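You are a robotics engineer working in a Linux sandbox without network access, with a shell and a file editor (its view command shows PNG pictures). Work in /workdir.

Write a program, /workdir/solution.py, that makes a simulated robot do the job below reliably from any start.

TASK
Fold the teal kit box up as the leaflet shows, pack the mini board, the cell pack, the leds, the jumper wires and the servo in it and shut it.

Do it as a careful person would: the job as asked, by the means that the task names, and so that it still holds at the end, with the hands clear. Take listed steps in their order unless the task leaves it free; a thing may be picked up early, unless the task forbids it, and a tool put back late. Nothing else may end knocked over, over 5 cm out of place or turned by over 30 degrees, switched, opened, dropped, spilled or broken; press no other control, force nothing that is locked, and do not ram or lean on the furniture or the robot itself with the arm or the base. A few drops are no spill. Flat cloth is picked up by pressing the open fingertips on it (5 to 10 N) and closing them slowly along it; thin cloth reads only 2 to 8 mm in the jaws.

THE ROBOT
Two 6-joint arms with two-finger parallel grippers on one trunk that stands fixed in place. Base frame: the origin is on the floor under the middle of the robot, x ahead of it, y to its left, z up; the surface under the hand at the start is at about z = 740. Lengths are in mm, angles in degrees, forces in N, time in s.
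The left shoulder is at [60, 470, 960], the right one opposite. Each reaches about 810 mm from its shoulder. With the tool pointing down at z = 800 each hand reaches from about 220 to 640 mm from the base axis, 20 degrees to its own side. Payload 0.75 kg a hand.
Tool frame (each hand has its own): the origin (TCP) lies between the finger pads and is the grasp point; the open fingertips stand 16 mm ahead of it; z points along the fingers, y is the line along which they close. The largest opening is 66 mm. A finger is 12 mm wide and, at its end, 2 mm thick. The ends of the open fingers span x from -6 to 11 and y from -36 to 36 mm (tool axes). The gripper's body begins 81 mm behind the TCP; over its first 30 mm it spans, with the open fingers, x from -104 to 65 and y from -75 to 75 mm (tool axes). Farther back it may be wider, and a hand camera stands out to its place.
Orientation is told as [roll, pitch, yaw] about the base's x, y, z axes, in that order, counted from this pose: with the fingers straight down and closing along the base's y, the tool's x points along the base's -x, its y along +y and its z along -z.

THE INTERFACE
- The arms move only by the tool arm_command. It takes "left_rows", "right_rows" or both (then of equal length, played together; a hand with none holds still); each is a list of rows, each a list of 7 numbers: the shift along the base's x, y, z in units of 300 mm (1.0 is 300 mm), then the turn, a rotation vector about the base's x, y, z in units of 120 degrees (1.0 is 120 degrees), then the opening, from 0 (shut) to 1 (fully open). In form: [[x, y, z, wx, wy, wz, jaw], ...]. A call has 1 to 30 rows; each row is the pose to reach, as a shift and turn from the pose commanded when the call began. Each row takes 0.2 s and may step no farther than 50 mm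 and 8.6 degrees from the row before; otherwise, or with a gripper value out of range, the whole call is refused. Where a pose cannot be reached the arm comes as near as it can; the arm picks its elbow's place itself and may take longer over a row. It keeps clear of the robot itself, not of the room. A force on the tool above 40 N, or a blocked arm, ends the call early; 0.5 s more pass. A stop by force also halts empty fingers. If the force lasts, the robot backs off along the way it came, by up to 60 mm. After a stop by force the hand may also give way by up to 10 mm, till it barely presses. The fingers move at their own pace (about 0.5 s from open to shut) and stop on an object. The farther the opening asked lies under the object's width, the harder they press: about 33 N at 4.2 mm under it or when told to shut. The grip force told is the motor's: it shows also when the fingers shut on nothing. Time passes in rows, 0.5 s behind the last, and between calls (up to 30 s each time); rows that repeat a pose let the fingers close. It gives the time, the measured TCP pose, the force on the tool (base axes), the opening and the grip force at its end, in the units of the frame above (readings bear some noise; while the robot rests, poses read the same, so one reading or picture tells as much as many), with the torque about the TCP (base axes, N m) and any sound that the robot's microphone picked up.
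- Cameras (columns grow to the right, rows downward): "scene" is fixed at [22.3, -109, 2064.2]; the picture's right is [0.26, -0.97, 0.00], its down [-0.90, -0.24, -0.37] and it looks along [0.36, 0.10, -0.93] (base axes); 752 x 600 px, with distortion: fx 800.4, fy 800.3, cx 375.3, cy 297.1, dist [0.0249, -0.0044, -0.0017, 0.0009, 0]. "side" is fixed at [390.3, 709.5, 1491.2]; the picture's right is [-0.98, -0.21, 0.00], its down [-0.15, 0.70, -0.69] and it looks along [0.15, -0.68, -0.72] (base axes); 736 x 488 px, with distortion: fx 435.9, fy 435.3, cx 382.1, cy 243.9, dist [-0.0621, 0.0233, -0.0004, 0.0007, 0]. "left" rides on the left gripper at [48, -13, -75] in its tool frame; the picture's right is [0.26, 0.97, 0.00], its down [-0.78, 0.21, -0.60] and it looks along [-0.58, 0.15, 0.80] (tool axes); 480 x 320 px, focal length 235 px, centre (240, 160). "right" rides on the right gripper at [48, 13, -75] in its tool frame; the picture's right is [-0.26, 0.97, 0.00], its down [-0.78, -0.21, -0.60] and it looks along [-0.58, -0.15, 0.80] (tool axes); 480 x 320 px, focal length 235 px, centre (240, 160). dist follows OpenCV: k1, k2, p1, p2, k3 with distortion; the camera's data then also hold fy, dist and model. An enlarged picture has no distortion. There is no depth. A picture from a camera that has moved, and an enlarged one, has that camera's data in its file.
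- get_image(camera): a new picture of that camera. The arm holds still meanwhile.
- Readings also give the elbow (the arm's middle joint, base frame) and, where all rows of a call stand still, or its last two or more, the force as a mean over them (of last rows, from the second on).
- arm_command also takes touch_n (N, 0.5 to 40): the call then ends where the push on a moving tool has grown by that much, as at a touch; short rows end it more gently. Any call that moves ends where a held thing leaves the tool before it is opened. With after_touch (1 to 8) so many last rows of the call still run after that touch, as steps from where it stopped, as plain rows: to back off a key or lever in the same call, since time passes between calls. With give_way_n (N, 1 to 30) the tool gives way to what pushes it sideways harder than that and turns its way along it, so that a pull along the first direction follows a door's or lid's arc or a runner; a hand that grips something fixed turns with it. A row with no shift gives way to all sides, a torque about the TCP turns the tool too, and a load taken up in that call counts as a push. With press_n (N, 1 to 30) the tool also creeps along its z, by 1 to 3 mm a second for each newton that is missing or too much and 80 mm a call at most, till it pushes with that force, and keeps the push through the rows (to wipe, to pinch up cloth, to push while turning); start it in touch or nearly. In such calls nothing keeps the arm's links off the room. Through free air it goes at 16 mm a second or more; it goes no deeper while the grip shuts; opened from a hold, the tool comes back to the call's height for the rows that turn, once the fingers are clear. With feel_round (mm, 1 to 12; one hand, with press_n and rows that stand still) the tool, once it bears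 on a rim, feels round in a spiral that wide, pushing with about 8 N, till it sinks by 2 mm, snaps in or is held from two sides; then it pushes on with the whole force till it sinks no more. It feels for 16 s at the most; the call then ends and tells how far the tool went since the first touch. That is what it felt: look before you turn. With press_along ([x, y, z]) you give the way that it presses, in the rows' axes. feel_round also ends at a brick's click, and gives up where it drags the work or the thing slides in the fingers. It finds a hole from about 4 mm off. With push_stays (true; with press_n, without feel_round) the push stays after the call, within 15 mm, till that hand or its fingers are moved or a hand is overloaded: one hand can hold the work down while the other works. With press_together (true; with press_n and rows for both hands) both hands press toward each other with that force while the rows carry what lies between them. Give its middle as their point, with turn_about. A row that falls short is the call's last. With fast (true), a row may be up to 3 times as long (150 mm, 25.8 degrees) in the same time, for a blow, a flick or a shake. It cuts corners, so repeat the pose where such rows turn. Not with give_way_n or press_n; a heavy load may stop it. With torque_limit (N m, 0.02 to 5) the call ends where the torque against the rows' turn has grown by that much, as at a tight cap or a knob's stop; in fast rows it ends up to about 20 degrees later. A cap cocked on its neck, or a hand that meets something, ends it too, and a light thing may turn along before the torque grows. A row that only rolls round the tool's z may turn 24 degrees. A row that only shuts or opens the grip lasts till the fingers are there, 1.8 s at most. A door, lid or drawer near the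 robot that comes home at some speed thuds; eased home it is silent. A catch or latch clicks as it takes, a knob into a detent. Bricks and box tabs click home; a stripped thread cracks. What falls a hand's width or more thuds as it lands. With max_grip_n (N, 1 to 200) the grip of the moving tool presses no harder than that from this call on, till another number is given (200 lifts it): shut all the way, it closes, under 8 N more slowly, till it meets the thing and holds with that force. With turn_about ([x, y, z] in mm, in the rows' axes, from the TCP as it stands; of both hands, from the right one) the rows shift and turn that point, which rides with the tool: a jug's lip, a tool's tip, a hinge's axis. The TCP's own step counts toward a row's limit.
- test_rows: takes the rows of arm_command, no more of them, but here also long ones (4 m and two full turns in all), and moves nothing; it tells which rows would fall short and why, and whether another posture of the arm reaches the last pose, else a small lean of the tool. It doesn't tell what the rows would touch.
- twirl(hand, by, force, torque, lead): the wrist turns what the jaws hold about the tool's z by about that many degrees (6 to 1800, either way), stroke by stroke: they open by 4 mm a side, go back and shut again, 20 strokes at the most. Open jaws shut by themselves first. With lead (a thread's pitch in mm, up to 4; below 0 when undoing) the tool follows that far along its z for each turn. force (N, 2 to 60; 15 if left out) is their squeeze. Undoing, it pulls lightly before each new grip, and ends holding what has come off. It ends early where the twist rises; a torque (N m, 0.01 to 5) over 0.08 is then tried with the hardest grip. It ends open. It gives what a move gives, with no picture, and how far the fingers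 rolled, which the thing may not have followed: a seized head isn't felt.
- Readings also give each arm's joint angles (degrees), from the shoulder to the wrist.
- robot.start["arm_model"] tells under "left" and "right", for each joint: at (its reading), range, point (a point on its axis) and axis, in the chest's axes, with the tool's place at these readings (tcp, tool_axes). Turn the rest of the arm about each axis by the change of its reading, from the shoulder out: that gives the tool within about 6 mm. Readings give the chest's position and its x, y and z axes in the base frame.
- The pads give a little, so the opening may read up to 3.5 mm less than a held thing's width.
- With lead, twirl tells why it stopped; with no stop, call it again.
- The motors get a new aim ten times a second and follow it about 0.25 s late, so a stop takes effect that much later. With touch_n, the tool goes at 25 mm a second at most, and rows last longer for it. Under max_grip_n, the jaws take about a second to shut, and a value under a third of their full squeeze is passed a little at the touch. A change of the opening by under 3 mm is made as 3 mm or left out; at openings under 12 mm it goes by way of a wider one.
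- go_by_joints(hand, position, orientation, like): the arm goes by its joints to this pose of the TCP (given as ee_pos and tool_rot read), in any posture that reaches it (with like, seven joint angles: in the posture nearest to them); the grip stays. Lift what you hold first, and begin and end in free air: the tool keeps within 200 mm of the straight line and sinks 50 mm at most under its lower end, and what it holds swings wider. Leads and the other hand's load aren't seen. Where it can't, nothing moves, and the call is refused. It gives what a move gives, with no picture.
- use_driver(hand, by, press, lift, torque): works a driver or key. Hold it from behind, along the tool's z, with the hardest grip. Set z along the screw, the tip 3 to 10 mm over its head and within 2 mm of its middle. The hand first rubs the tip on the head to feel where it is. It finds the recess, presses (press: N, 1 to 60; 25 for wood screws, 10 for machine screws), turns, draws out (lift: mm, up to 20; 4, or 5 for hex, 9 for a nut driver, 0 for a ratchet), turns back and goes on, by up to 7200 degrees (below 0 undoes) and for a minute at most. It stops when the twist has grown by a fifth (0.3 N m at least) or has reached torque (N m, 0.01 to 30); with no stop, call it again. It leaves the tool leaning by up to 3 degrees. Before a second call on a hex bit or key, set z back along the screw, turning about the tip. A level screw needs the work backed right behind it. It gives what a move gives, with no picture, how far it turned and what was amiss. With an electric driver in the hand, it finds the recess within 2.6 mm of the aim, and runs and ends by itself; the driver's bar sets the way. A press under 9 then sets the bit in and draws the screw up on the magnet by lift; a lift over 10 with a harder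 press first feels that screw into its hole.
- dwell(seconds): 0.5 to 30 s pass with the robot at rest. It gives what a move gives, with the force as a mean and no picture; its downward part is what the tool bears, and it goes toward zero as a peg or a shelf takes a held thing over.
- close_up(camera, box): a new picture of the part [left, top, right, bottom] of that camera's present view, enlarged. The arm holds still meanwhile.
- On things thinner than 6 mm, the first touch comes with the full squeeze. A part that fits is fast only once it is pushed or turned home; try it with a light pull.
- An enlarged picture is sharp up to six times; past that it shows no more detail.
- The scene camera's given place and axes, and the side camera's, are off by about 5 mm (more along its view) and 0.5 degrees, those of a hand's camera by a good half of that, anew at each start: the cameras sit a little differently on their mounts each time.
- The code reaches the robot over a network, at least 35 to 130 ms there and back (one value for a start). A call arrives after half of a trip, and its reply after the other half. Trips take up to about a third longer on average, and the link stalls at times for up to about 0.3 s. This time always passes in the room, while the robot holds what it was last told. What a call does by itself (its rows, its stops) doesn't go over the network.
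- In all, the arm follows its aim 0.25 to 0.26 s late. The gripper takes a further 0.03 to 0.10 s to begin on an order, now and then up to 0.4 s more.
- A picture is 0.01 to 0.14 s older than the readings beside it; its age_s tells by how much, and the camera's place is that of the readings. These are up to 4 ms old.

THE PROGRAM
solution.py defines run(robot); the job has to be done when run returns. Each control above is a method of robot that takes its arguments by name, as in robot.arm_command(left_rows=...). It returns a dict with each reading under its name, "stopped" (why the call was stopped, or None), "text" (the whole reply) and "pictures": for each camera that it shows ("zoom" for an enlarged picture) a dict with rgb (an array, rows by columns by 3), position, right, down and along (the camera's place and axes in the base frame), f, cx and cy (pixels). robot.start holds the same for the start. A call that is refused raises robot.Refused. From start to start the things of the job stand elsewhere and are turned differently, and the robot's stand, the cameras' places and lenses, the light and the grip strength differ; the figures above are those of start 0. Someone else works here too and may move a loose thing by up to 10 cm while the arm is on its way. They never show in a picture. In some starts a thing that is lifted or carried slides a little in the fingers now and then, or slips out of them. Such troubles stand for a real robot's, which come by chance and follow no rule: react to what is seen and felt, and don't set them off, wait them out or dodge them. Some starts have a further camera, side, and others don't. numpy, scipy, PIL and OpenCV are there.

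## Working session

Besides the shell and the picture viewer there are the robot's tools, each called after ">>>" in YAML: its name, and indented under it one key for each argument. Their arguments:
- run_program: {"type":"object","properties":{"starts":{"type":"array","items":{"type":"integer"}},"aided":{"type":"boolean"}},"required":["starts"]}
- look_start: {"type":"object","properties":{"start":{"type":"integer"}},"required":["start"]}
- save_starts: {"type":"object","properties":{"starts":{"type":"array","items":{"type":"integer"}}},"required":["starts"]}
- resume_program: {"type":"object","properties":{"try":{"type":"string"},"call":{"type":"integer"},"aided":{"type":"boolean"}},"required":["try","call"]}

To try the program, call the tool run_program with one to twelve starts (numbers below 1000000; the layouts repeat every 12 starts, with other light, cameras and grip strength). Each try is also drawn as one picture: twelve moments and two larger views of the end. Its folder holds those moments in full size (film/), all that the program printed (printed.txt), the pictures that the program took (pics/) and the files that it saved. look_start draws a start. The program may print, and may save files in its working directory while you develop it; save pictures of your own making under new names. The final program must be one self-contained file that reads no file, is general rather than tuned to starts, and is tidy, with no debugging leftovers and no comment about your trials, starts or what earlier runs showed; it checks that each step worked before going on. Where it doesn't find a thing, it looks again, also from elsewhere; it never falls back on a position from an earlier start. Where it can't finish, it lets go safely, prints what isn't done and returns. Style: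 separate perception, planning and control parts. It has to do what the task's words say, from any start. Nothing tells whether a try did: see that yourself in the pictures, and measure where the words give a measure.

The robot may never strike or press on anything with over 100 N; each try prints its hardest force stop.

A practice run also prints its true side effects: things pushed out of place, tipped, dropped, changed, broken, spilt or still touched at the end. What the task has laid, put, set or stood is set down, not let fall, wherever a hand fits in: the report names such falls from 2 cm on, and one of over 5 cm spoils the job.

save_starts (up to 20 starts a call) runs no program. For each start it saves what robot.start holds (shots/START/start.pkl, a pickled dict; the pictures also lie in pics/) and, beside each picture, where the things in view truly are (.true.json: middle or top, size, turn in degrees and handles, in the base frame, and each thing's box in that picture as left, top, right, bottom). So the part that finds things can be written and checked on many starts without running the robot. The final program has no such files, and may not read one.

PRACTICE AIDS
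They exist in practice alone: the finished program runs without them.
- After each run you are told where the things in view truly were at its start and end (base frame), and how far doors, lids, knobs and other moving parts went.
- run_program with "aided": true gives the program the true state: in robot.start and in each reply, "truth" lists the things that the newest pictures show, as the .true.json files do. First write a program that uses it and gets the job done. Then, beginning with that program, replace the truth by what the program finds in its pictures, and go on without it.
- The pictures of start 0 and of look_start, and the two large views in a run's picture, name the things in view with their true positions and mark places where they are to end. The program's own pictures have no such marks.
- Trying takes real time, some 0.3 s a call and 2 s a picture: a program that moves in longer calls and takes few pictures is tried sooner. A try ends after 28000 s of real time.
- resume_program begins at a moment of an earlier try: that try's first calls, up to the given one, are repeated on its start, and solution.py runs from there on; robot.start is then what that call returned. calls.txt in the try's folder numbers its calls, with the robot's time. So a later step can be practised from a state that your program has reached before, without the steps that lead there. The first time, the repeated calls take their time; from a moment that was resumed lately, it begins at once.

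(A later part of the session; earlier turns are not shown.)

```bash
cd /workdir; ls src dev; wc -l src/*
```

```text
dev:
__pycache__
brief.sh
build.sh
cal_6.pkl
col.py
collect.py
dev.sh
dry.py
ed.py
ends.py
fold.py
full1.py
full2.py
geo.py
kin.py
last.sh
lay.py
lib.py
lint.py
load.py
log.py
mont.py
pk.py
pk_test.py
rect.py
shots_6.pkl
vis.py
x.py

src:
0_head.txt
a_base.py
b_box.py
c_see.py
d_plan.py
e_control.py
f_fold.py
g_pack.py
h_job.py
    10 src/0_head.txt
   213 src/a_base.py
   147 src/b_box.py
   472 src/c_see.py
   193 src/d_plan.py
   256 src/e_control.py
   435 src/f_fold.py
   120 src/g_pack.py
   216 src/h_job.py
  2062 total
```

```bash
cd /workdir; cat src/0_head.txt src/a_base.py src/b_box.py
```

```text
"""Folds the teal kit box, packs the five packets into it and shuts it.

The box is tracked as a model of hinged panels that is fitted to the scene camera's pictures. Each arm is first
calibrated on the flat blank. Then, in the leaflet's order, one hand holds the box down while the other folds: side
walls, ears, front wall with its tabs, the lid's wings and tuck, back wall. The right hand packs, and both shut the
lid. The box is looked at after every step, and a step that has not worked is done again.

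Parts: geometry and models, perception, planning, control, the hands' skills, and the job's sequence.
Lengths are in mm, angles in degrees and forces in N.
"""
import collections
import contextlib
import itertools
import re

import cv2
import numpy as np
from scipy.spatial.transform import Rotation


# ======================================================================== geometry helpers

TABLE = 740.0
X, Y, Z = np.eye(3)
DOWN = np.diag([-1.0, 1.0, -1.0])
HANDS = ("left", "right")
OTHER = {"left": "right", "right": "left"}


class Trouble(Exception):
    """A step could not be done."""


def unit(v):
    v = np.asarray(v, float)
    return v / np.linalg.norm(v)


def turn(rotvec):
    """Rotation matrix of a rotation vector in degrees."""
    return cv2.Rodrigues(np.radians(np.asarray(rotvec, float)))[0]


def rotvec(R):
    return Rotation.from_matrix(R).as_rotvec(degrees=True)


def cos(a):
    return np.cos(np.radians(a))


def sin(a):
    return np.sin(np.radians(a))


def about_y(a):
    c, s = cos(a), sin(a)
    return np.array([[c, 0, s], [0, 1, 0], [-s, 0, c]])


def about_z(a):
    c, s = cos(a), sin(a)
    return np.array([[c, -s, 0], [s, c, 0], [0, 0, 1]])


def wrap(a, period=360.0):
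    return (a + period / 2) % period - period / 2


def tool_axes(along, closing):
    """Tool orientation with the fingers along one direction, closing nearest to another."""
    z = unit(along)
    y = unit(np.asarray(closing, float) - np.dot(closing, z) * z)
    return np.stack([np.cross(y, z), y, z], 1)


def from_rpy(angles):
    return Rotation.from_euler("xyz", angles, degrees=True).as_matrix() @ DOWN


def to_rpy(R):
    return Rotation.from_matrix(R @ DOWN).as_euler("xyz", degrees=True)


class Frame:
    """A level frame on the table, given by x, y and a turn about the vertical."""

    def __init__(self, x, y, yaw):
        self.origin = np.array([x, y, TABLE], float)
        self.yaw = float(yaw)
        self.R = about_z(yaw)

    def at(self, *p):
        return self.origin + self.dir(*p)

    def dir(self, *d):
        return np.asarray(d[0] if len(d) == 1 else d, float) @ self.R.T

    def local(self, p):
        return (np.asarray(p, float) - self.origin) @ self.R

    def moved(self, du, dv, dyaw=0.0):
        return Frame(*self.at(du, dv, 0)[:2], self.yaw + dyaw)

    def toward(self, other, share):
        return Frame(*(self.origin + share * (other.origin - self.origin))[:2],
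                     self.yaw + share * wrap(other.yaw - self.yaw))

    def carried(self, start, goal):
        """Where this frame gets to when it goes along with another from start to goal."""
        return Frame(*goal.at(start.local(self.origin))[:2], self.yaw + goal.yaw - start.yaw)

    def is_near(self, other, mm, degrees):
        return np.linalg.norm(self.origin - other.origin) < mm and abs(wrap(self.yaw - other.yaw)) < degrees


# ======================================================================== arm kinematics

UPPER_ARM, FOREARM, HAND_LENGTH, ELBOW_BEND = 305.94, 300.0, 200.0, 11.31
TIP = 16.0
OPENING = 66.0
JOINT_MIN = np.array([-175, -104, 2, -175, -105, -175.0])
JOINT_MAX = np.array([175, 70, 178, 175, 126, 175.0])


class Chain:
    """The arm as its motors read it: joint angles to the TCP and back."""

    def __init__(self, hand):
        self.sign = -1 if hand == "left" else 1
        self.shoulder = np.array([60.0, -470.0 * self.sign, 960.0])

    def links(self, q):
        """Elbow, wrist, tool orientation and the six joint axes."""
        waist = about_z(self.sign * q[0])
        elbow = self.shoulder + UPPER_ARM * (waist @ about_y(q[1] + ELBOW_BEND))[:, 2]
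        fore = waist @ about_y(q[1] + q[2])
        rolled = fore @ about_z(self.sign * q[3])
        R = rolled @ about_y(q[4]) @ about_z(self.sign * q[5])
        axes = np.array([self.sign * Z, waist[:, 1], waist[:, 1], self.sign * fore[:, 2],
                         rolled[:, 1], self.sign * R[:, 2]])
        return elbow, elbow + FOREARM * fore[:, 2], R, axes

    def forward(self, q):
        _, wrist, R, _ = self.links(q)
        return wrist + HAND_LENGTH * R[:, 2], R

    def inverse(self, p, R, near=None):
        """Joint angles for a TCP pose, and the reach to spare (mm)."""
        d = p - HAND_LENGTH * R[:, 2] - self.shoulder
        spare = UPPER_ARM + FOREARM - np.linalg.norm(d)
        r = UPPER_ARM + FOREARM - max(spare, 1e-3)
        waist = np.degrees(np.arctan2(d[1], d[0]))
        line = np.degrees(np.arctan2(np.hypot(d[0], d[1]), d[2]))
        upper = line - np.degrees(np.arccos((UPPER_ARM ** 2 + r * r - FOREARM ** 2) / (2 * UPPER_ARM * r)))
        fore = line + np.degrees(np.arccos((FOREARM ** 2 + r * r - UPPER_ARM ** 2) / (2 * FOREARM * r)))
        M = (about_z(waist) @ about_y(fore)).T @ R
        pitch = np.degrees(np.arccos(np.clip(M[2, 2], -1, 1)))
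        rolls = np.degrees([np.arctan2(M[1, 2], M[0, 2]), np.arctan2(M[2, 1], -M[2, 0])])
        shoulder = upper - ELBOW_BEND
        options = []
        for flip in (0, 180):
            a, b = wrap(self.sign * (rolls + flip))
            q = np.array([self.sign * waist, shoulder, fore - shoulder, a, -pitch if flip else pitch, b])
            if near is not None:
                q[[3, 5]] = near[[3, 5]] + wrap(q[[3, 5]] - near[[3, 5]])
            options.append(q)
        if near is None:
            return min(options, key=lambda q: abs(q[3]) + 0.4 * abs(q[5]) + 1000 * (joint_margin(q) < 4)), spare
        return min(options, key=lambda q: np.abs(q - near).sum()), spare

    def statics(self, q):
        """Jacobian of the fingertips (m per rad) and the levers of the links' weights."""
        elbow, wrist, R, axes = self.links(q)
        tip = wrist + (HAND_LENGTH + TIP) * R[:, 2]
        pivots = np.array([self.shoulder, self.shoulder, elbow, wrist, wrist, wrist])
        out = about_z(self.sign * q[0])[:, 0]
        levers = np.array([elbow - self.shoulder, wrist - elbow, HAND_LENGTH * R[:, 2]]) @ out / 300
        return np.cross(axes, tip - pivots).T / 1000, levers


class ArmModel:
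    """Where the hand and its camera truly are for given joint readings.

    The errors are joint offsets (6), the shoulder's place (6), the camera's mount (6) and flex (2).
    """

    SPREAD = np.array([2.0] * 6 + [10, 10, 5, 0.5, 0.5, 1] + [3, 3, 4, 0.4, 0.4, 0.4] + [0.5, 0.5])

    def __init__(self, hand):
        self.chain = Chain(hand)
        self.errors = np.zeros(len(self.SPREAD))

    def _offsets(self, q, e):
        lever = self.chain.statics(q)[1]
        return e[:6] + [0, e[18] * (lever @ [1, 0.6, 0.2]), e[19] * (lever @ [0, 1, 0.35]), 0, 0, 0]

    def tcp(self, q, errors=None):
        e = self.errors if errors is None else errors
        p, R = self.chain.forward(q + self._offsets(q, e))
        base = turn(e[9:12])
        return self.chain.shoulder + e[6:9] + base @ (p - self.chain.shoulder), base @ R

    def tip(self, q, errors=None):
        p, R = self.tcp(q, errors)
        return p + TIP * R[:, 2], R

    def camera(self, q, mount, errors=None):
        """Place and axes of the hand's camera; mount is its given place and axes in the tool frame."""
        e = self.errors if errors is None else errors
        p, R = self.tcp(q, e)
        return p + R @ (mount[0] + e[12:15]), R @ turn(e[15:18]) @ mount[1]

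    def joints(self, tip, R, near=None):
        """Joint readings that put the fingertips at a true pose, and the reach to spare."""
        e, base = self.errors, turn(self.errors[9:12])
        p = self.chain.shoulder + base.T @ (tip - TIP * R[:, 2] - self.chain.shoulder - e[6:9])
        q, spare = self.chain.inverse(p, base.T @ R, None if near is None else near + e[:6])
        return q - self._offsets(q - e[:6], e), spare


def joint_margin(q):
    return min((q - JOINT_MIN).min(), (JOINT_MAX - q).min())

# ======================================================================== the kit box and its contents
#
# The box's frame lies on the table under the middle of its floor: u across the blank, away from the
# robot, and v along it, from the front wall to the lid.

CARD = 3.0
WALL_U, WALL_V, WALL_WIDTH, WALL_TOP = 91.5, 81.5, 58.1, 61.0
EAR_V, INNER_END = 78.3, 201.5
LID_U, LID_LENGTH, FLAP_WIDTH = 87.3, 153.0, 49.5
TUCK_V = WALL_V + WALL_WIDTH + LID_LENGTH
SIDE = {-1: "near", 1: "far"}
END = {-1: "front", 1: "back"}


class Panel:
    """A convex piece of the blank. Its first two corners end the crease on which it hangs from its parent."""

    def __init__(self, parent, corners):
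        self.parent = parent
        self.corners = np.array(corners, float)
        self.ends = np.roll(self.corners, -1, 0)
        along = self.ends - self.corners
        self.outward = np.c_[along[:, 1], -along[:, 0]] / np.linalg.norm(along, axis=1)[:, None]
        self.outward *= np.sign(self.outward[0] @ (self.corners[0] - self.corners.mean(0)))
        self.normals = np.vstack([np.c_[self.outward, np.zeros(len(along))], Z, -Z])
        self.offsets = np.r_[(self.outward * self.corners).sum(1), CARD, 0]
        self.printed = np.r_[True, np.zeros(len(along) - 1, bool), True, True]
        self.pivot = np.r_[self.corners[0], CARD / 2]
        self.axis = np.cross(Z, self.normals[0])
        self.hull = np.array([[u, v, z] for u, v in self.corners for z in (0, CARD)])

    def rim(self, step=5.0):
        """Points along the edges, clear of the corners, with the edges' outward normals."""
        points, normals = [], []
        for a, b, n in zip(self.corners, self.ends, self.outward):
            length = np.linalg.norm(b - a)
            for s in np.linspace(4, length - 4, int(length / step)) if length > 9 else []:
                points.append(np.r_[a + (b - a) * s / length, CARD / 2])
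                normals.append(np.r_[n, 0])
        return np.array(points).reshape(-1, 3), np.array(normals).reshape(-1, 3)

    def covers(self, point):
        return (self.outward @ point <= self.offsets[:-2]).all()


def cut_blank():
    """The panels of the flat blank by name, each after its parent."""
    def band(parent, u0, v0, u1, v1):
        return Panel(parent, [(-u0, v0), (u0, v0), (u1, v1), (-u1, v1)])

    panels = {"floor": band(None, WALL_U, -WALL_V, WALL_U, WALL_V),
              "front wall": band("floor", 92.5, -WALL_V, 92.5, -139.6),
              "wall top": band("front wall", 88.7, -139.6, 88.7, -146.5),
              "inner wall": band("wall top", 88.7, -146.5, 85.7, -INNER_END),
              "back wall": band("floor", 92.5, WALL_V, 92.5, 139.6),
              "lid": band("back wall", LID_U, 139.6, LID_U, TUCK_V),
              "tuck": band("lid", 82, TUCK_V, 70.3, TUCK_V + FLAP_WIDTH)}
    for s, side in SIDE.items():
        def piece(parent, corners, f=1):
            return Panel(parent, np.array(corners) * [s, f])
        panels[f"{side} tab"] = piece("inner wall", [(32, -INNER_END), (67, -INNER_END), (65, -204.5), (34, -204.5)])
        panels[f"{side} wall"] = piece("floor", [(WALL_U, -EAR_V), (WALL_U, EAR_V), (149.5, EAR_V), (149.5, -EAR_V)])
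        panels[f"{side} wing"] = piece("lid", [(LID_U, 286), (LID_U, 146), (96, 148.5), (106, 154), (116, 165),
                                               (136.8, 201), (136.8, 266)])
        for f, end in END.items():
            panels[f"{side} {end} ear"] = piece(f"{side} wall", [(94, EAR_V), (147.3, EAR_V), (147.3, 119),
                                                                (137, 137.5), (94, 137.5)], f)
    for name, panel in panels.items():
        beyond = (panel.corners + panel.ends) / 2 + panel.outward
        for child in (p for p in panels.values() if p.parent == name):
            panel.printed[:-2] |= [child.covers(point) for point in beyond]
    return panels


PANELS = cut_blank()


class Box(Frame):
    """The kit box: where its floor lies, and by how many degrees each panel is folded up."""

    def __init__(self, x, y, yaw, folds=None):
        super().__init__(x, y, yaw)
        self.folds = dict.fromkeys(PANELS, 0.0) | (folds or {})

    def __getitem__(self, panel):
        return self.folds[panel]

    def folded(self, folds):
        return Box(*self.origin[:2], self.yaw, self.folds | folds)

    def put(self, frame):
        return Box(*frame.origin[:2], frame.yaw, self.folds)

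    def placings(self):
        """For each panel, the turn and the shift that take it from the flat blank to its place."""
        out = {"floor": (self.R, self.origin)}
        for name, panel in list(PANELS.items())[1:]:
            R, t = out[panel.parent]
            fold = R @ turn(panel.axis * self.folds[name])
            out[name] = fold, t + (R - fold) @ panel.pivot
        return out

    def hulls(self):
        return {name: PANELS[name].hull @ R.T + t for name, (R, t) in self.placings().items()}

    def points(self):
        return np.vstack(list(self.hulls().values()))


def carried_by(name):
    """A panel and all that hang from it."""
    return [name] + [n for child, panel in PANELS.items() if panel.parent == name for n in carried_by(child)]


class Kind:
    """A kind of packet: its size, its colour (hue in degrees, saturation, least brightness), its place in the box."""

    def __init__(self, size, hue, saturation, value, slot):
        self.size, self.slot = np.array(size, float), np.array(slot, float)
        self.hue, self.saturation, self.value = hue, saturation, value


PACKETS = {"mini board": Kind((72, 44, 17), (240, 295), (0.16, 1), 0.1, (-38, 33)),
           "cell pack": Kind((54, 32, 16), (43, 68), (0.45, 1), 0.1, (45, -28)),
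           "leds": Kind((48, 34, 17), (-16, 12), (0.33, 1), 0.1, (1, -34)),
           "jumper wires": Kind((70, 30, 16), (-180, 180), (0, 0.2), 0.42, (12, 34)),
           "servo": Kind((44, 36, 18), (18, 39), (0.61, 1), 0.1, (-43, -36))}


class Packet(Frame):
    """A packet where it lies; its size is its length along the frame's first axis, its width and its height."""

    def __init__(self, name, x, y, yaw, size):
        super().__init__(x, y, yaw)
        self.name, self.size = name, size

    def put(self, frame):
        return Packet(self.name, *frame.origin[:2], frame.yaw, self.size)

    def points(self):
        return self.at(np.array(list(itertools.product((-0.5, 0.5), (-0.5, 0.5), (0, 1)))) * self.size)

    def footprint(self, margin=0.0):
        """A grid of points under the packet, reaching a margin beyond it."""
        a, b = (np.linspace(-h, h, 2 + int(h / 3)) for h in self.size[:2] / 2 + margin)
        return self.at(np.array(list(itertools.product(a, b, [0]))))
```

```bash
cd /workdir; cat src/c_see.py
```

```text
# ======================================================================== perception

WOOD_COLOUR = np.float32([0.57, 0.45, 0.325])


class View:
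    """A picture with its camera."""

    def __init__(self, picture):
        self.rgb = picture["rgb"]
        self.place = np.array(picture["position"], float)
        self.axes = Rotation.from_matrix(np.array([picture[k] for k in ("right", "down", "along")]).T).as_matrix()
        self.given = self.place, self.axes
        self.focal = np.array([picture["f"], picture.get("fy", picture["f"])], float)
        self.centre = np.array([picture["cx"], picture["cy"]], float)
        self.dist = np.array(picture.get("dist", [0] * 5), float)
        smooth = cv2.GaussianBlur(self.rgb.astype(np.float32), (0, 0), 0.7)
        self.hue, self.saturation, self.value = cv2.split(cv2.cvtColor(smooth / 255, cv2.COLOR_RGB2HSV))
        wood = smooth[self.coloured((15, 48), (0.22, 0.7))]
        if len(wood) > 0.05 * self.hue.size:
            balanced = smooth * (WOOD_COLOUR / np.median(wood, 0))
            self.hue, self.saturation, self.value = cv2.split(cv2.cvtColor(balanced, cv2.COLOR_RGB2HSV))
        self.teal_level = smooth @ np.float32([-2, 1, 1])
        self.teal = self.teal_level / (smooth.sum(-1) + 30)
        self.card = np.clip((self.teal - 0.03) / 0.2, 0, 1)

    def correct(self, pivot, errors):
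        """Tilt the camera about a point (two angles) and lift it."""
        R = turn([errors[0], errors[1], 0])
        self.place = pivot + R @ (self.given[0] - pivot) + errors[2] * Z
        self.axes = R @ self.given[1]

    def depth(self, points):
        return (np.asarray(points, float) - self.place) @ self.axes[:, 2]

    def scale(self, point):
        """Pixels per millimetre at a point."""
        return self.focal[0] / self.depth(point)

    def project(self, points):
        d = (np.asarray(points, float) - self.place) @ self.axes
        z = np.maximum(d[..., 2], 1e-3)
        x, y, k = d[..., 0] / z, d[..., 1] / z, self.dist
        r = np.minimum(x * x + y * y, 2.5)
        g = 1 + r * (k[0] + r * (k[1] + r * k[4]))
        return np.stack([x * g + 2 * k[2] * x * y + k[3] * (r + 2 * x * x),
                         y * g + k[2] * (r + 2 * y * y) + 2 * k[3] * x * y], -1) * self.focal + self.centre

    def rays(self, pixels):
        flat = (np.asarray(pixels, float).reshape(-1, 2) - self.centre) / self.focal
        if self.dist.any():
            flat = cv2.undistortPoints(flat[:, None], np.eye(3), self.dist)[:, 0]
        return np.c_[flat, np.ones(len(flat))] @ self.axes.T

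    def on_level(self, pixels, z):
        """Where the pixels' rays meet a level plane."""
        rays = self.rays(pixels)
        return self.place + rays * ((z - self.place[2]) / rays[:, 2:])

    def across(self, points, along):
        """The pixels of points on an edge, and the edge's unit normals in the picture."""
        at = self.project(points)
        tangent = self.project(points + along) - at
        return at, np.c_[tangent[:, 1], -tangent[:, 0]] / (np.linalg.norm(tangent, axis=1)[:, None] + 1e-9)

    def coloured(self, hue, saturation):
        middle, half = (hue[0] + hue[1]) / 2, (hue[1] - hue[0]) / 2
        return ((np.abs(wrap(self.hue - middle)) <= half) & (self.value > 0.08)
                & (self.saturation >= saturation[0]) & (self.saturation <= saturation[1]))

    def wood(self):
        return self.coloured((18, 43), (0.22, 0.64))

    def glare(self):
        """What is much brighter than the wood around it."""
        wood = self.wood().astype(np.float32)
        width = (int(150 * self.focal[0] * max(-self.axes[2, 2], 0.5) / max(self.place[2] - TABLE, 60)),) * 2
        around = (cv2.blur(self.value * wood, width) + 0.02 * WOOD_COLOUR[0]) / (cv2.blur(wood, width) + 0.02)
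        return (self.value > 1.22 * around) & (self.teal < 0.08)

    def hide(self, balls):
        """Mark as unknown what is grey within these balls (middle, radius): the robot's arms."""
        near = np.zeros(self.card.shape, np.uint8)
        for middle, radius in balls:
            if self.depth(middle) > radius:
                cv2.circle(near, np.clip(self.project(middle), -9999, 9999).astype(int).tolist(),
                           int(radius * self.scale(middle)), 1, -1)
        width = 3 + 2 * int(2 * self.scale(TABLE * Z + 400 * X))
        grey = cv2.morphologyEx(near & (np.abs(self.teal) < 0.14), cv2.MORPH_OPEN, np.ones((width, width)))
        self.card[cv2.dilate(grey, np.ones((width, width))) > 0] = np.nan


def sample(image, pixels):
    pixels = np.clip(pixels, -9999, 9999).astype(np.float32)
    return cv2.remap(image, pixels[..., 0], pixels[..., 1], cv2.INTER_LINEAR,
                     borderMode=cv2.BORDER_CONSTANT, borderValue=(np.nan,) * 4)


def robust_fit(residuals, x, spread, scale, rounds=2):
    """Gauss-Newton with outliers weighed down and a prior of the given spread about zero."""
    prior = 1 / np.asarray(spread, float) ** 2
    for _ in range(rounds):
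        r = residuals(x)
        J = np.array([(residuals(x + 1e-3 * e) - r) / 1e-3 for e in np.eye(len(x))]).T
        w = 1 / (1 + (r / scale) ** 2) / max(1.0, scale) ** 2
        x = x - np.linalg.solve(J.T @ (J * w[:, None]) + np.diag(prior), J.T @ (w * r) + prior * x)
    return x, residuals(x)


class Plan:
    """A top view of the table in square cells: rows along x, columns along y."""

    CELL = 4.0
    CORNER = np.array([60.0, -680.0])
    SHAPE = (220, 370)
    POINTS = np.concatenate([CORNER + CELL * np.stack(np.indices(SHAPE), -1), np.full(SHAPE + (1,), TABLE)], -1)

    @classmethod
    def cells(cls, points):
        return (np.asarray(points)[..., :2] - cls.CORNER) / cls.CELL

    @classmethod
    def read(cls, grid, points):
        i = np.clip(np.round(cls.cells(points)).astype(int), 0, np.array(cls.SHAPE) - 1)
        return grid[i[..., 0], i[..., 1]]

    @classmethod
    def covered(cls, hulls):
        """The cells under the convex hulls of these sets of points."""
        grid = np.zeros(cls.SHAPE, np.uint8)
        for points in hulls:
            corners = np.round(cls.cells(points)[:, ::-1] * 16).astype(np.int32)
            cv2.fillConvexPoly(grid, cv2.convexHull(corners), 1, shift=4)
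        return grid > 0

    @classmethod
    def seen(cls, view, image):
        return np.nan_to_num(sample(image.astype(np.float32), view.project(cls.POINTS)))

    @classmethod
    def distance(cls, grid):
        """For each cell, how far it is to the nearest marked one."""
        return cv2.distanceTransform((~grid).astype(np.uint8), cv2.DIST_L2, 5) * cls.CELL


def cast(origin, rays, placings, depth=None, printed=None):
    """For each ray: how far it gets, and whether it ends on printed card (not on a cut edge or the table)."""
    depth = np.full(len(rays), np.inf) if depth is None else depth.copy()
    printed = np.zeros(len(rays), bool) if printed is None else printed.copy()
    for name, (R, t) in placings.items():
        panel = PANELS[name]
        gaps = panel.offsets - panel.normals @ R.T @ (origin - t)
        slopes = panel.normals @ R.T @ rays.T + 1e-12
        reach = gaps[:, None] / slopes
        entries = np.where(slopes < 0, reach, -np.inf)
        entry = entries.max(0)
        hit = np.flatnonzero((entry < np.where(slopes > 0, reach, np.inf).min(0)) & (entry < depth))
        depth[hit], printed[hit] = entry[hit], panel.printed[entries[:, hit].argmax(0)]
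    return depth, printed


RIMS = {name: panel.rim() for name, panel in PANELS.items()}


def rim_points(box):
    return np.vstack([RIMS[name][0] @ R.T + t for name, (R, t) in box.placings().items()])


def match_edges(view, box, reach):
    """Slide the expected look of each piece of edge across the picture, by up to reach mm.

    Gives the indices of the rim points found, their pixels, the search directions and how many were expected.
    """
    placings, step, half = box.placings(), 0.5 * view.scale(box.origin), 8
    along = np.vstack([np.cross(Z, RIMS[name][1]) @ R.T for name, (R, _) in placings.items()])
    at, normal = view.across(rim_points(box), along)

    def lines(i, n):
        return at[i, None] + normal[i, None] * step * np.arange(-n, n + 1)[None, :, None]

    short = lines(slice(None), half)
    expected = cast(view.place, view.rays(short), placings)[1].reshape(len(at), -1).astype(np.float32)
    i = np.flatnonzero((expected.sum(1) >= 4) & (expected[:, 3:-3].sum(1) <= 2 * half - 8)
                       & np.isfinite(sample(view.card, short)).all(1))
    if not len(i):
        return i, at[i], normal[i], 0
    n = int(reach * 2)
    seen = np.lib.stride_tricks.sliding_window_view(sample(view.card, lines(i, half + n)), 2 * half + 1, 1)
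    wanted = cv2.GaussianBlur(expected[i], (5, 1), 1.0, borderType=cv2.BORDER_REPLICATE)
    cost = np.nan_to_num(((seen - wanted[:, None]) ** 2).sum(2), nan=2 * half)
    best = cost.argmin(1)
    k = np.flatnonzero((cost.min(1) < 1.6) & (best > 0) & (best < 2 * n))
    a, b, c = (cost[k, best[k] + j] for j in (-1, 0, 1))
    offset = step * (best[k] - n + 0.5 * (a - c) / (a - 2 * b + c + 1e-6))
    return i[k], at[i[k]] + normal[i[k]] * offset[:, None], normal[i[k]], len(i)


def fit_box(view, box, spreads, reaches, pivot=None):
    """Fit the box's place, the folds named in spreads and, given a pivot, the camera's errors to its edges.

    Gives the box, the share of its edges that agree, and the camera's errors.
    """
    def guess(x):
        if pivot is not None:
            view.correct(pivot, x[-3:])
        return box.put(box.moved(*x[:3])).folded({name: box[name] + d for name, d in zip(spreads, x[3:])})

    def residuals(x):
        return ((view.project(rim_points(guess(x))[i]) - pixels) * normals).sum(1) / view.scale(box.origin)

    spread = [20, 20, 10, *spreads.values()] + [0.2, 0.2, 5] * (pivot is not None)
    x = np.zeros(len(spread))
    for reach in reaches:
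        i, pixels, normals, expected = match_edges(view, guess(x), reach)
        if len(i) < 25:
            return box, 0.0, np.zeros(3)
        x, misses = robust_fit(residuals, x, spread, max(0.4, reach / 5))
    return guess(x), (np.abs(misses) < 1.2).sum() / expected, x[-3:]


def search_box(view, boxes, turns):
    """Which of these boxes, turned by which of these angles and put where, best covers what is teal."""
    seen = Plan.seen(view, np.nan_to_num(view.card, nan=0.5) - 0.5)
    rims = cv2.findContours((seen > 0).astype(np.uint8), cv2.RETR_EXTERNAL, cv2.CHAIN_APPROX_SIMPLE)[0]
    spectrum = np.fft.rfft2(cv2.drawContours(seen, rims, -1, 0.5, -1), (512, 512))
    found = []
    for box, angle in itertools.product(boxes, turns):
        trial = box.put(box.moved(0, 0, angle))
        shadow = Plan.covered(view.on_level(view.project(h), TABLE) for h in trial.hulls().values())
        score = np.fft.irfft2(spectrum * np.fft.rfft2(shadow, (512, 512)).conj())
        shift = wrap(np.array(np.unravel_index(score.argmax(), score.shape)), 512) * Plan.CELL
        found.append((score.max() - 0.2 * shadow.sum(), box.put(Frame(*(box.origin[:2] + shift), wrap(trial.yaw)))))
    return max(found, key=lambda f: f[0])[1]


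def variants(box, doubt):
    """The box with each combination of some doubtful folds (panel: angles)."""
    return [box.folded(dict(zip(doubt, angles))) for angles in itertools.product(*doubt.values())]


def choose_folds(view, box, doubt):
    """The variant of the box that looks most like the picture."""
    options = variants(box, doubt)
    moving = {n for name in doubt for n in carried_by(name)}
    corners = view.project(np.vstack([h for option in options for n, h in option.hulls().items() if n in moving]))
    low, high = corners.min(0) - 5, corners.max(0) + 5
    pixels = low + (high - low) * np.random.default_rng(0).random((120, 120, 2))
    seen = sample(view.card, pixels).ravel()
    rays, seen = view.rays(pixels)[np.isfinite(seen)], seen[np.isfinite(seen)]
    rest = cast(view.place, rays, {n: p for n, p in box.placings().items() if n not in moving})

    def mismatch(option):
        placings = {n: p for n, p in option.placings().items() if n in moving}
        return np.abs(cast(view.place, rays, placings, *rest)[1] - seen).sum()

    return min(options, key=mismatch)


def read_box(view, box, doubts):
    """The box's place and doubtful folds in a close picture, after the share of its edges that agree."""
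    fits = [fit_box(view, b, {}, (10, 5, 2.5)) for b in (box, search_box(view, [box], range(-6, 7, 3)))]
    seen, readings = max(fits, key=lambda fit: fit[1])[0], []
    for _ in range(2):
        for doubt in doubts:
            seen = choose_folds(view, seen, doubt)
        spreads = {name: 0.4 for name, fold in seen.folds.items() if fold}
        spreads |= {name: 1.5 for doubt in doubts for name in doubt}
        seen, agreement, _ = fit_box(view, seen, spreads, (5, 2.5, 2))
        readings.append((agreement, seen))
        if agreement > 0.7 or not doubts:
            break
    return max(readings, key=lambda r: r[0])


def fit_packet(view, rough, outline):
    """Fit a packet's silhouette to an outline in the picture; gives the mean miss in mm and the packet."""
    ways = np.array([[cos(a), sin(a)] for a in range(0, 360, 10)]).T
    extent, scale = (outline @ ways).max(0), view.scale(rough.origin)

    def residuals(d):
        return ((view.project(rough.put(rough.moved(*d[:3])).points()) @ ways).max(0) + d[3] - extent) / scale

    d, misses = robust_fit(residuals, np.zeros(4), [15, 15, 20, 0.4], 2.0, rounds=4)
    return np.sqrt(np.mean(misses ** 2)), rough.put(rough.moved(*d[:3]))


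def outlines(mask):
    """The outlines of the mask's solid, roughly convex patches."""
    mask = cv2.morphologyEx(mask.astype(np.uint8), cv2.MORPH_CLOSE, np.ones((3, 3)))
    contours = cv2.findContours(mask, cv2.RETR_EXTERNAL, cv2.CHAIN_APPROX_SIMPLE)[0]
    mask = cv2.morphologyEx(cv2.drawContours(mask, contours, -1, 1, -1), cv2.MORPH_OPEN, np.ones((3, 3)))
    for contour in cv2.findContours(mask, cv2.RETR_EXTERNAL, cv2.CHAIN_APPROX_SIMPLE)[0]:
        outline = cv2.convexHull(contour)[:, 0].astype(np.float32)
        if len(outline) >= 4 and cv2.contourArea(contour) > 0.6 * cv2.contourArea(outline):
            yield outline


def as_packet(view, name, outline):
    """The ways in which an outline could be this packet, lying flat or else on a side, each with its miss."""
    size = PACKETS[name].size
    (x, y), sides, angle = cv2.minAreaRect(view.on_level(outline, TABLE + 12)[:, :2].astype(np.float32))
    if max(sides) > 30 and 0.4 < np.prod(sides) / size[:2].prod() < 2.5:
        for order, doubt in (([0, 1, 2], 0), ([0, 2, 1], 1.2), ([1, 2, 0], 1.4)):
            for yaw in (angle, angle + 90):
                miss, packet = fit_packet(view, Packet(name, x, y, yaw, size[order]), outline)
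                yield miss + doubt, packet


def find_packets(view):
    """The packets in a picture, by name. Glare may bleach a packet's top, so that only its size tells it."""
    glare, found = view.glare(), []
    for name, kind in PACKETS.items():
        plain = view.coloured(kind.hue, kind.saturation) & (view.value > kind.value)
        paled = glare & view.coloured(np.add(kind.hue, (-6, 6)), (0, kind.saturation[1]))
        for mask, doubt in ((plain, 0), (plain | paled, 0.2), (plain | glare, 0.9)):
            found += [(miss + doubt, p) for outline in outlines(mask) for miss, p in as_packet(view, name, outline)]
    packets = {}
    for miss, packet in sorted(found, key=lambda f: f[0]):
        if miss < 2.6 and all(np.linalg.norm(packet.origin - p.origin) > 20 for p in packets.values()):
            packets.setdefault(packet.name, packet)
    return packets


class Table:
    """The table top and the other things on it, as one picture shows them."""

    def __init__(self, view, own):
        """own: the hulls of the job's things, which are not counted as other things."""
        wood = Plan.seen(view, view.wood()) > 0.5
        _, labels, stats, _ = cv2.connectedComponentsWithStats(
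            cv2.morphologyEx(wood.astype(np.uint8), cv2.MORPH_OPEN, np.ones((3, 3))))
        large = 1 + np.flatnonzero(stats[1:, cv2.CC_STAT_AREA] > 300)
        self.top = Plan.covered([Plan.POINTS[np.isin(labels, large)]])
        self.inside, self.outside = Plan.distance(~self.top), Plan.distance(self.top)
        shadows = Plan.covered(view.on_level(view.project(h), TABLE) for h in own)
        other = (self.inside > 10) & ~wood & (Plan.distance(shadows) > 7)
        other = cv2.morphologyEx(other.astype(np.uint8), cv2.MORPH_OPEN, np.ones((2, 2)))
        _, labels, stats, _ = cv2.connectedComponentsWithStats(other)
        self.other = other > 0
        self.tall = self.other & (stats[:, cv2.CC_STAT_AREA] > 600)[labels]


def find_rim(view, points, outward, reach):
    """Search up to reach pixels to either side of each point for a step from teal to bare table.

    Gives the indices of the points found, their pixels and the search directions.
    """
    at, normal = view.across(points, np.cross(Z, outward))
    normal *= np.sign(((view.project(points + outward) - at) * normal).sum(1))[:, None]
    steps = np.arange(-reach - 4, reach + 4.1, 0.5)
    line = at[:, None] + normal[:, None] * steps[None, :, None]
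    teal, level = sample(view.teal, line), sample(view.teal_level, line)
    on_rim = (teal[:, :-16] > 0.2) & (teal[:, 16:] < -0.12)
    score = np.nan_to_num(np.where(on_rim, level[:, 6:-10] - level[:, 10:-6], 0))
    best = score.argmax(1)
    i = np.flatnonzero((score.max(1) > 15) & (best > 0) & (best < score.shape[1] - 1) & (view.depth(points) > 20))
    a, b, c = (score[i, best[i] + k] for k in (-1, 0, 1))
    offset = steps[8:-8][best[i]] + 0.25 * (a - c) / (a - 2 * b + c - 1e-6)
    return i, at[i] + normal[i] * offset[:, None], normal[i]


def blank_rim(box):
    """Points on the upper rim of the flat blank, with their outward normals."""
    points, normals = (np.vstack([rim[k] for rim in RIMS.values()]) for k in (0, 1))
    free = [not any(panel.covers(p[:2]) for panel in PANELS.values()) for p in points + 4 * normals]
    return box.at(points[free] + CARD / 2 * Z), box.dir(normals[free])


def calibrate_arm(model, shots, touches=()):
    """Fit an arm's errors to hand pictures (view, joints, mount, box) of the flat blank, and touches (joints, z).

    Gives the number of rim points that agree, and the median miss in pixels.
    """
    rims = [blank_rim(box) for *_, box in shots]

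    def place(errors):
        for view, q, mount, _ in shots:
            view.place, view.axes = model.camera(q, mount, errors)

    def residuals(errors):
        place(errors)
        seen = [((shot[0].project(points[i]) - pixel) * normal).sum(1)
                for shot, (points, _), (i, pixel, normal) in zip(shots, rims, found)]
        return np.concatenate(seen + [np.full(20, model.tip(q, errors)[0][2] - z) for q, z in touches])

    for reach in (45, 35, 24, 14, 8, 5, 4):
        place(model.errors)
        found = [find_rim(shot[0], *rim, reach) for shot, rim in zip(shots, rims)]
        model.errors, misses = robust_fit(residuals, model.errors, model.SPREAD / 2, max(0.7, reach / 6))
    return int((np.abs(misses) < 1.5).sum()), np.median(np.r_[np.abs(misses), 9])


def angles(low, high, step=1.5):
    return np.arange(low, high + 0.01, step)


class Eyes:
    """Keeps track of the box, the packets and the table by the scene camera."""

    def __init__(self, rig):
        self.rig = rig
        self.overview = View(rig.robot.start["pictures"]["scene"])
        self.pivot, self.errors = np.array([400, 0, TABLE]), np.zeros(3)
        self.box = None
        self.packets = {}
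        self.packed = {}
        self.table = None

    def view(self, points=None, margin=40):
        """A new picture: the whole scene, or these points enlarged."""
        if points is None:
            picture = self.rig.call("get_image", camera="scene")["pictures"]["scene"]
        else:
            pixels, pad = self.overview.project(points), margin * self.overview.scale(points[0])
            size = np.array(self.overview.card.shape[::-1])
            part = np.r_[np.clip(pixels.min(0) - pad, 0, size - 60), np.clip(pixels.max(0) + pad, 60, size)]
            picture = self.rig.call("close_up", camera="scene", box=part.astype(int).tolist())["pictures"]["zoom"]
        view = View(picture)
        view.correct(self.pivot, self.errors)
        view.hide(self.rig.bulk())
        return view

    def find_blank(self):
        """Find the flat blank anywhere on the table, and true the camera on its known outline."""
        for _ in range(3):
            view = self.view()
            box = search_box(view, [Box(*self.pivot[:2], 0)], range(-180, 180, 6))
            box = search_box(view, [box], range(-4, 5))
            box, agreement, errors = fit_box(self.view(box.points()), box, {}, (12, 6, 3, 2), self.pivot)
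            if agreement > 0.5:
                self.box, self.errors = box, errors
                return
        raise Trouble("the teal blank is not to be seen")

    def look(self, *doubts):
        """Find the box anew. Each doubt (panel: angles) names folds that may have changed."""
        box, readings = self.box, []
        for enough in (0.5, 0.5, 0.45, 0.35):
            flattest = box.folded({name: min(a, key=abs) for doubt in doubts for name, a in doubt.items()})
            agreement, seen = read_box(self.view(np.vstack([box.points(), flattest.points()])), box, doubts)
            readings.append((agreement * (np.linalg.norm(seen.origin - box.origin) < 35), seen))
            agreement, seen = max(readings, key=lambda r: r[0])
            if agreement > enough:
                self.box = seen
                return seen
            whole = self.view()
            box = search_box(whole, variants(box, doubts[0] if doubts else {}), [0])
            box = search_box(whole, [box], range(-45, 46, 3))
        raise Trouble("the box does not look as it should")

    def see_unmoved(self, mm=9, degrees=4):
        before = self.box
        if not self.look().is_near(before, mm, degrees):
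            raise Trouble("the box has moved")

    def survey(self):
        """Find the packets and map the table. Packets that were put into the box go along with it."""
        whole = self.view()
        seen = find_packets(whole)
        places = [p.origin for p in seen.values()]
        if len(seen | self.packed) < len(PACKETS) or not places:
            places += [[x, y, TABLE] for x in (260, 700) for y in (-450, 0)]
        seen |= find_packets(self.view(np.array(places), 70))
        carried = {name: packet.put(packet.carried(box, self.box)) for name, (packet, box) in self.packed.items()}
        self.packets = seen | {name: p for name, p in carried.items() if seen.get(name, p).is_near(p, 30, 181)}
        self.table = Table(whole, [*self.box.hulls().values(), *(p.points() for p in self.packets.values())])

    def packet_near(self, packet):
        """Look for a packet with the right hand's camera, and else with the scene camera around its last place."""
        return (find_packets(self.rig.hand_view("right")[0]).get(packet.name)
                or find_packets(self.view([packet.origin], 150)).get(packet.name))
```

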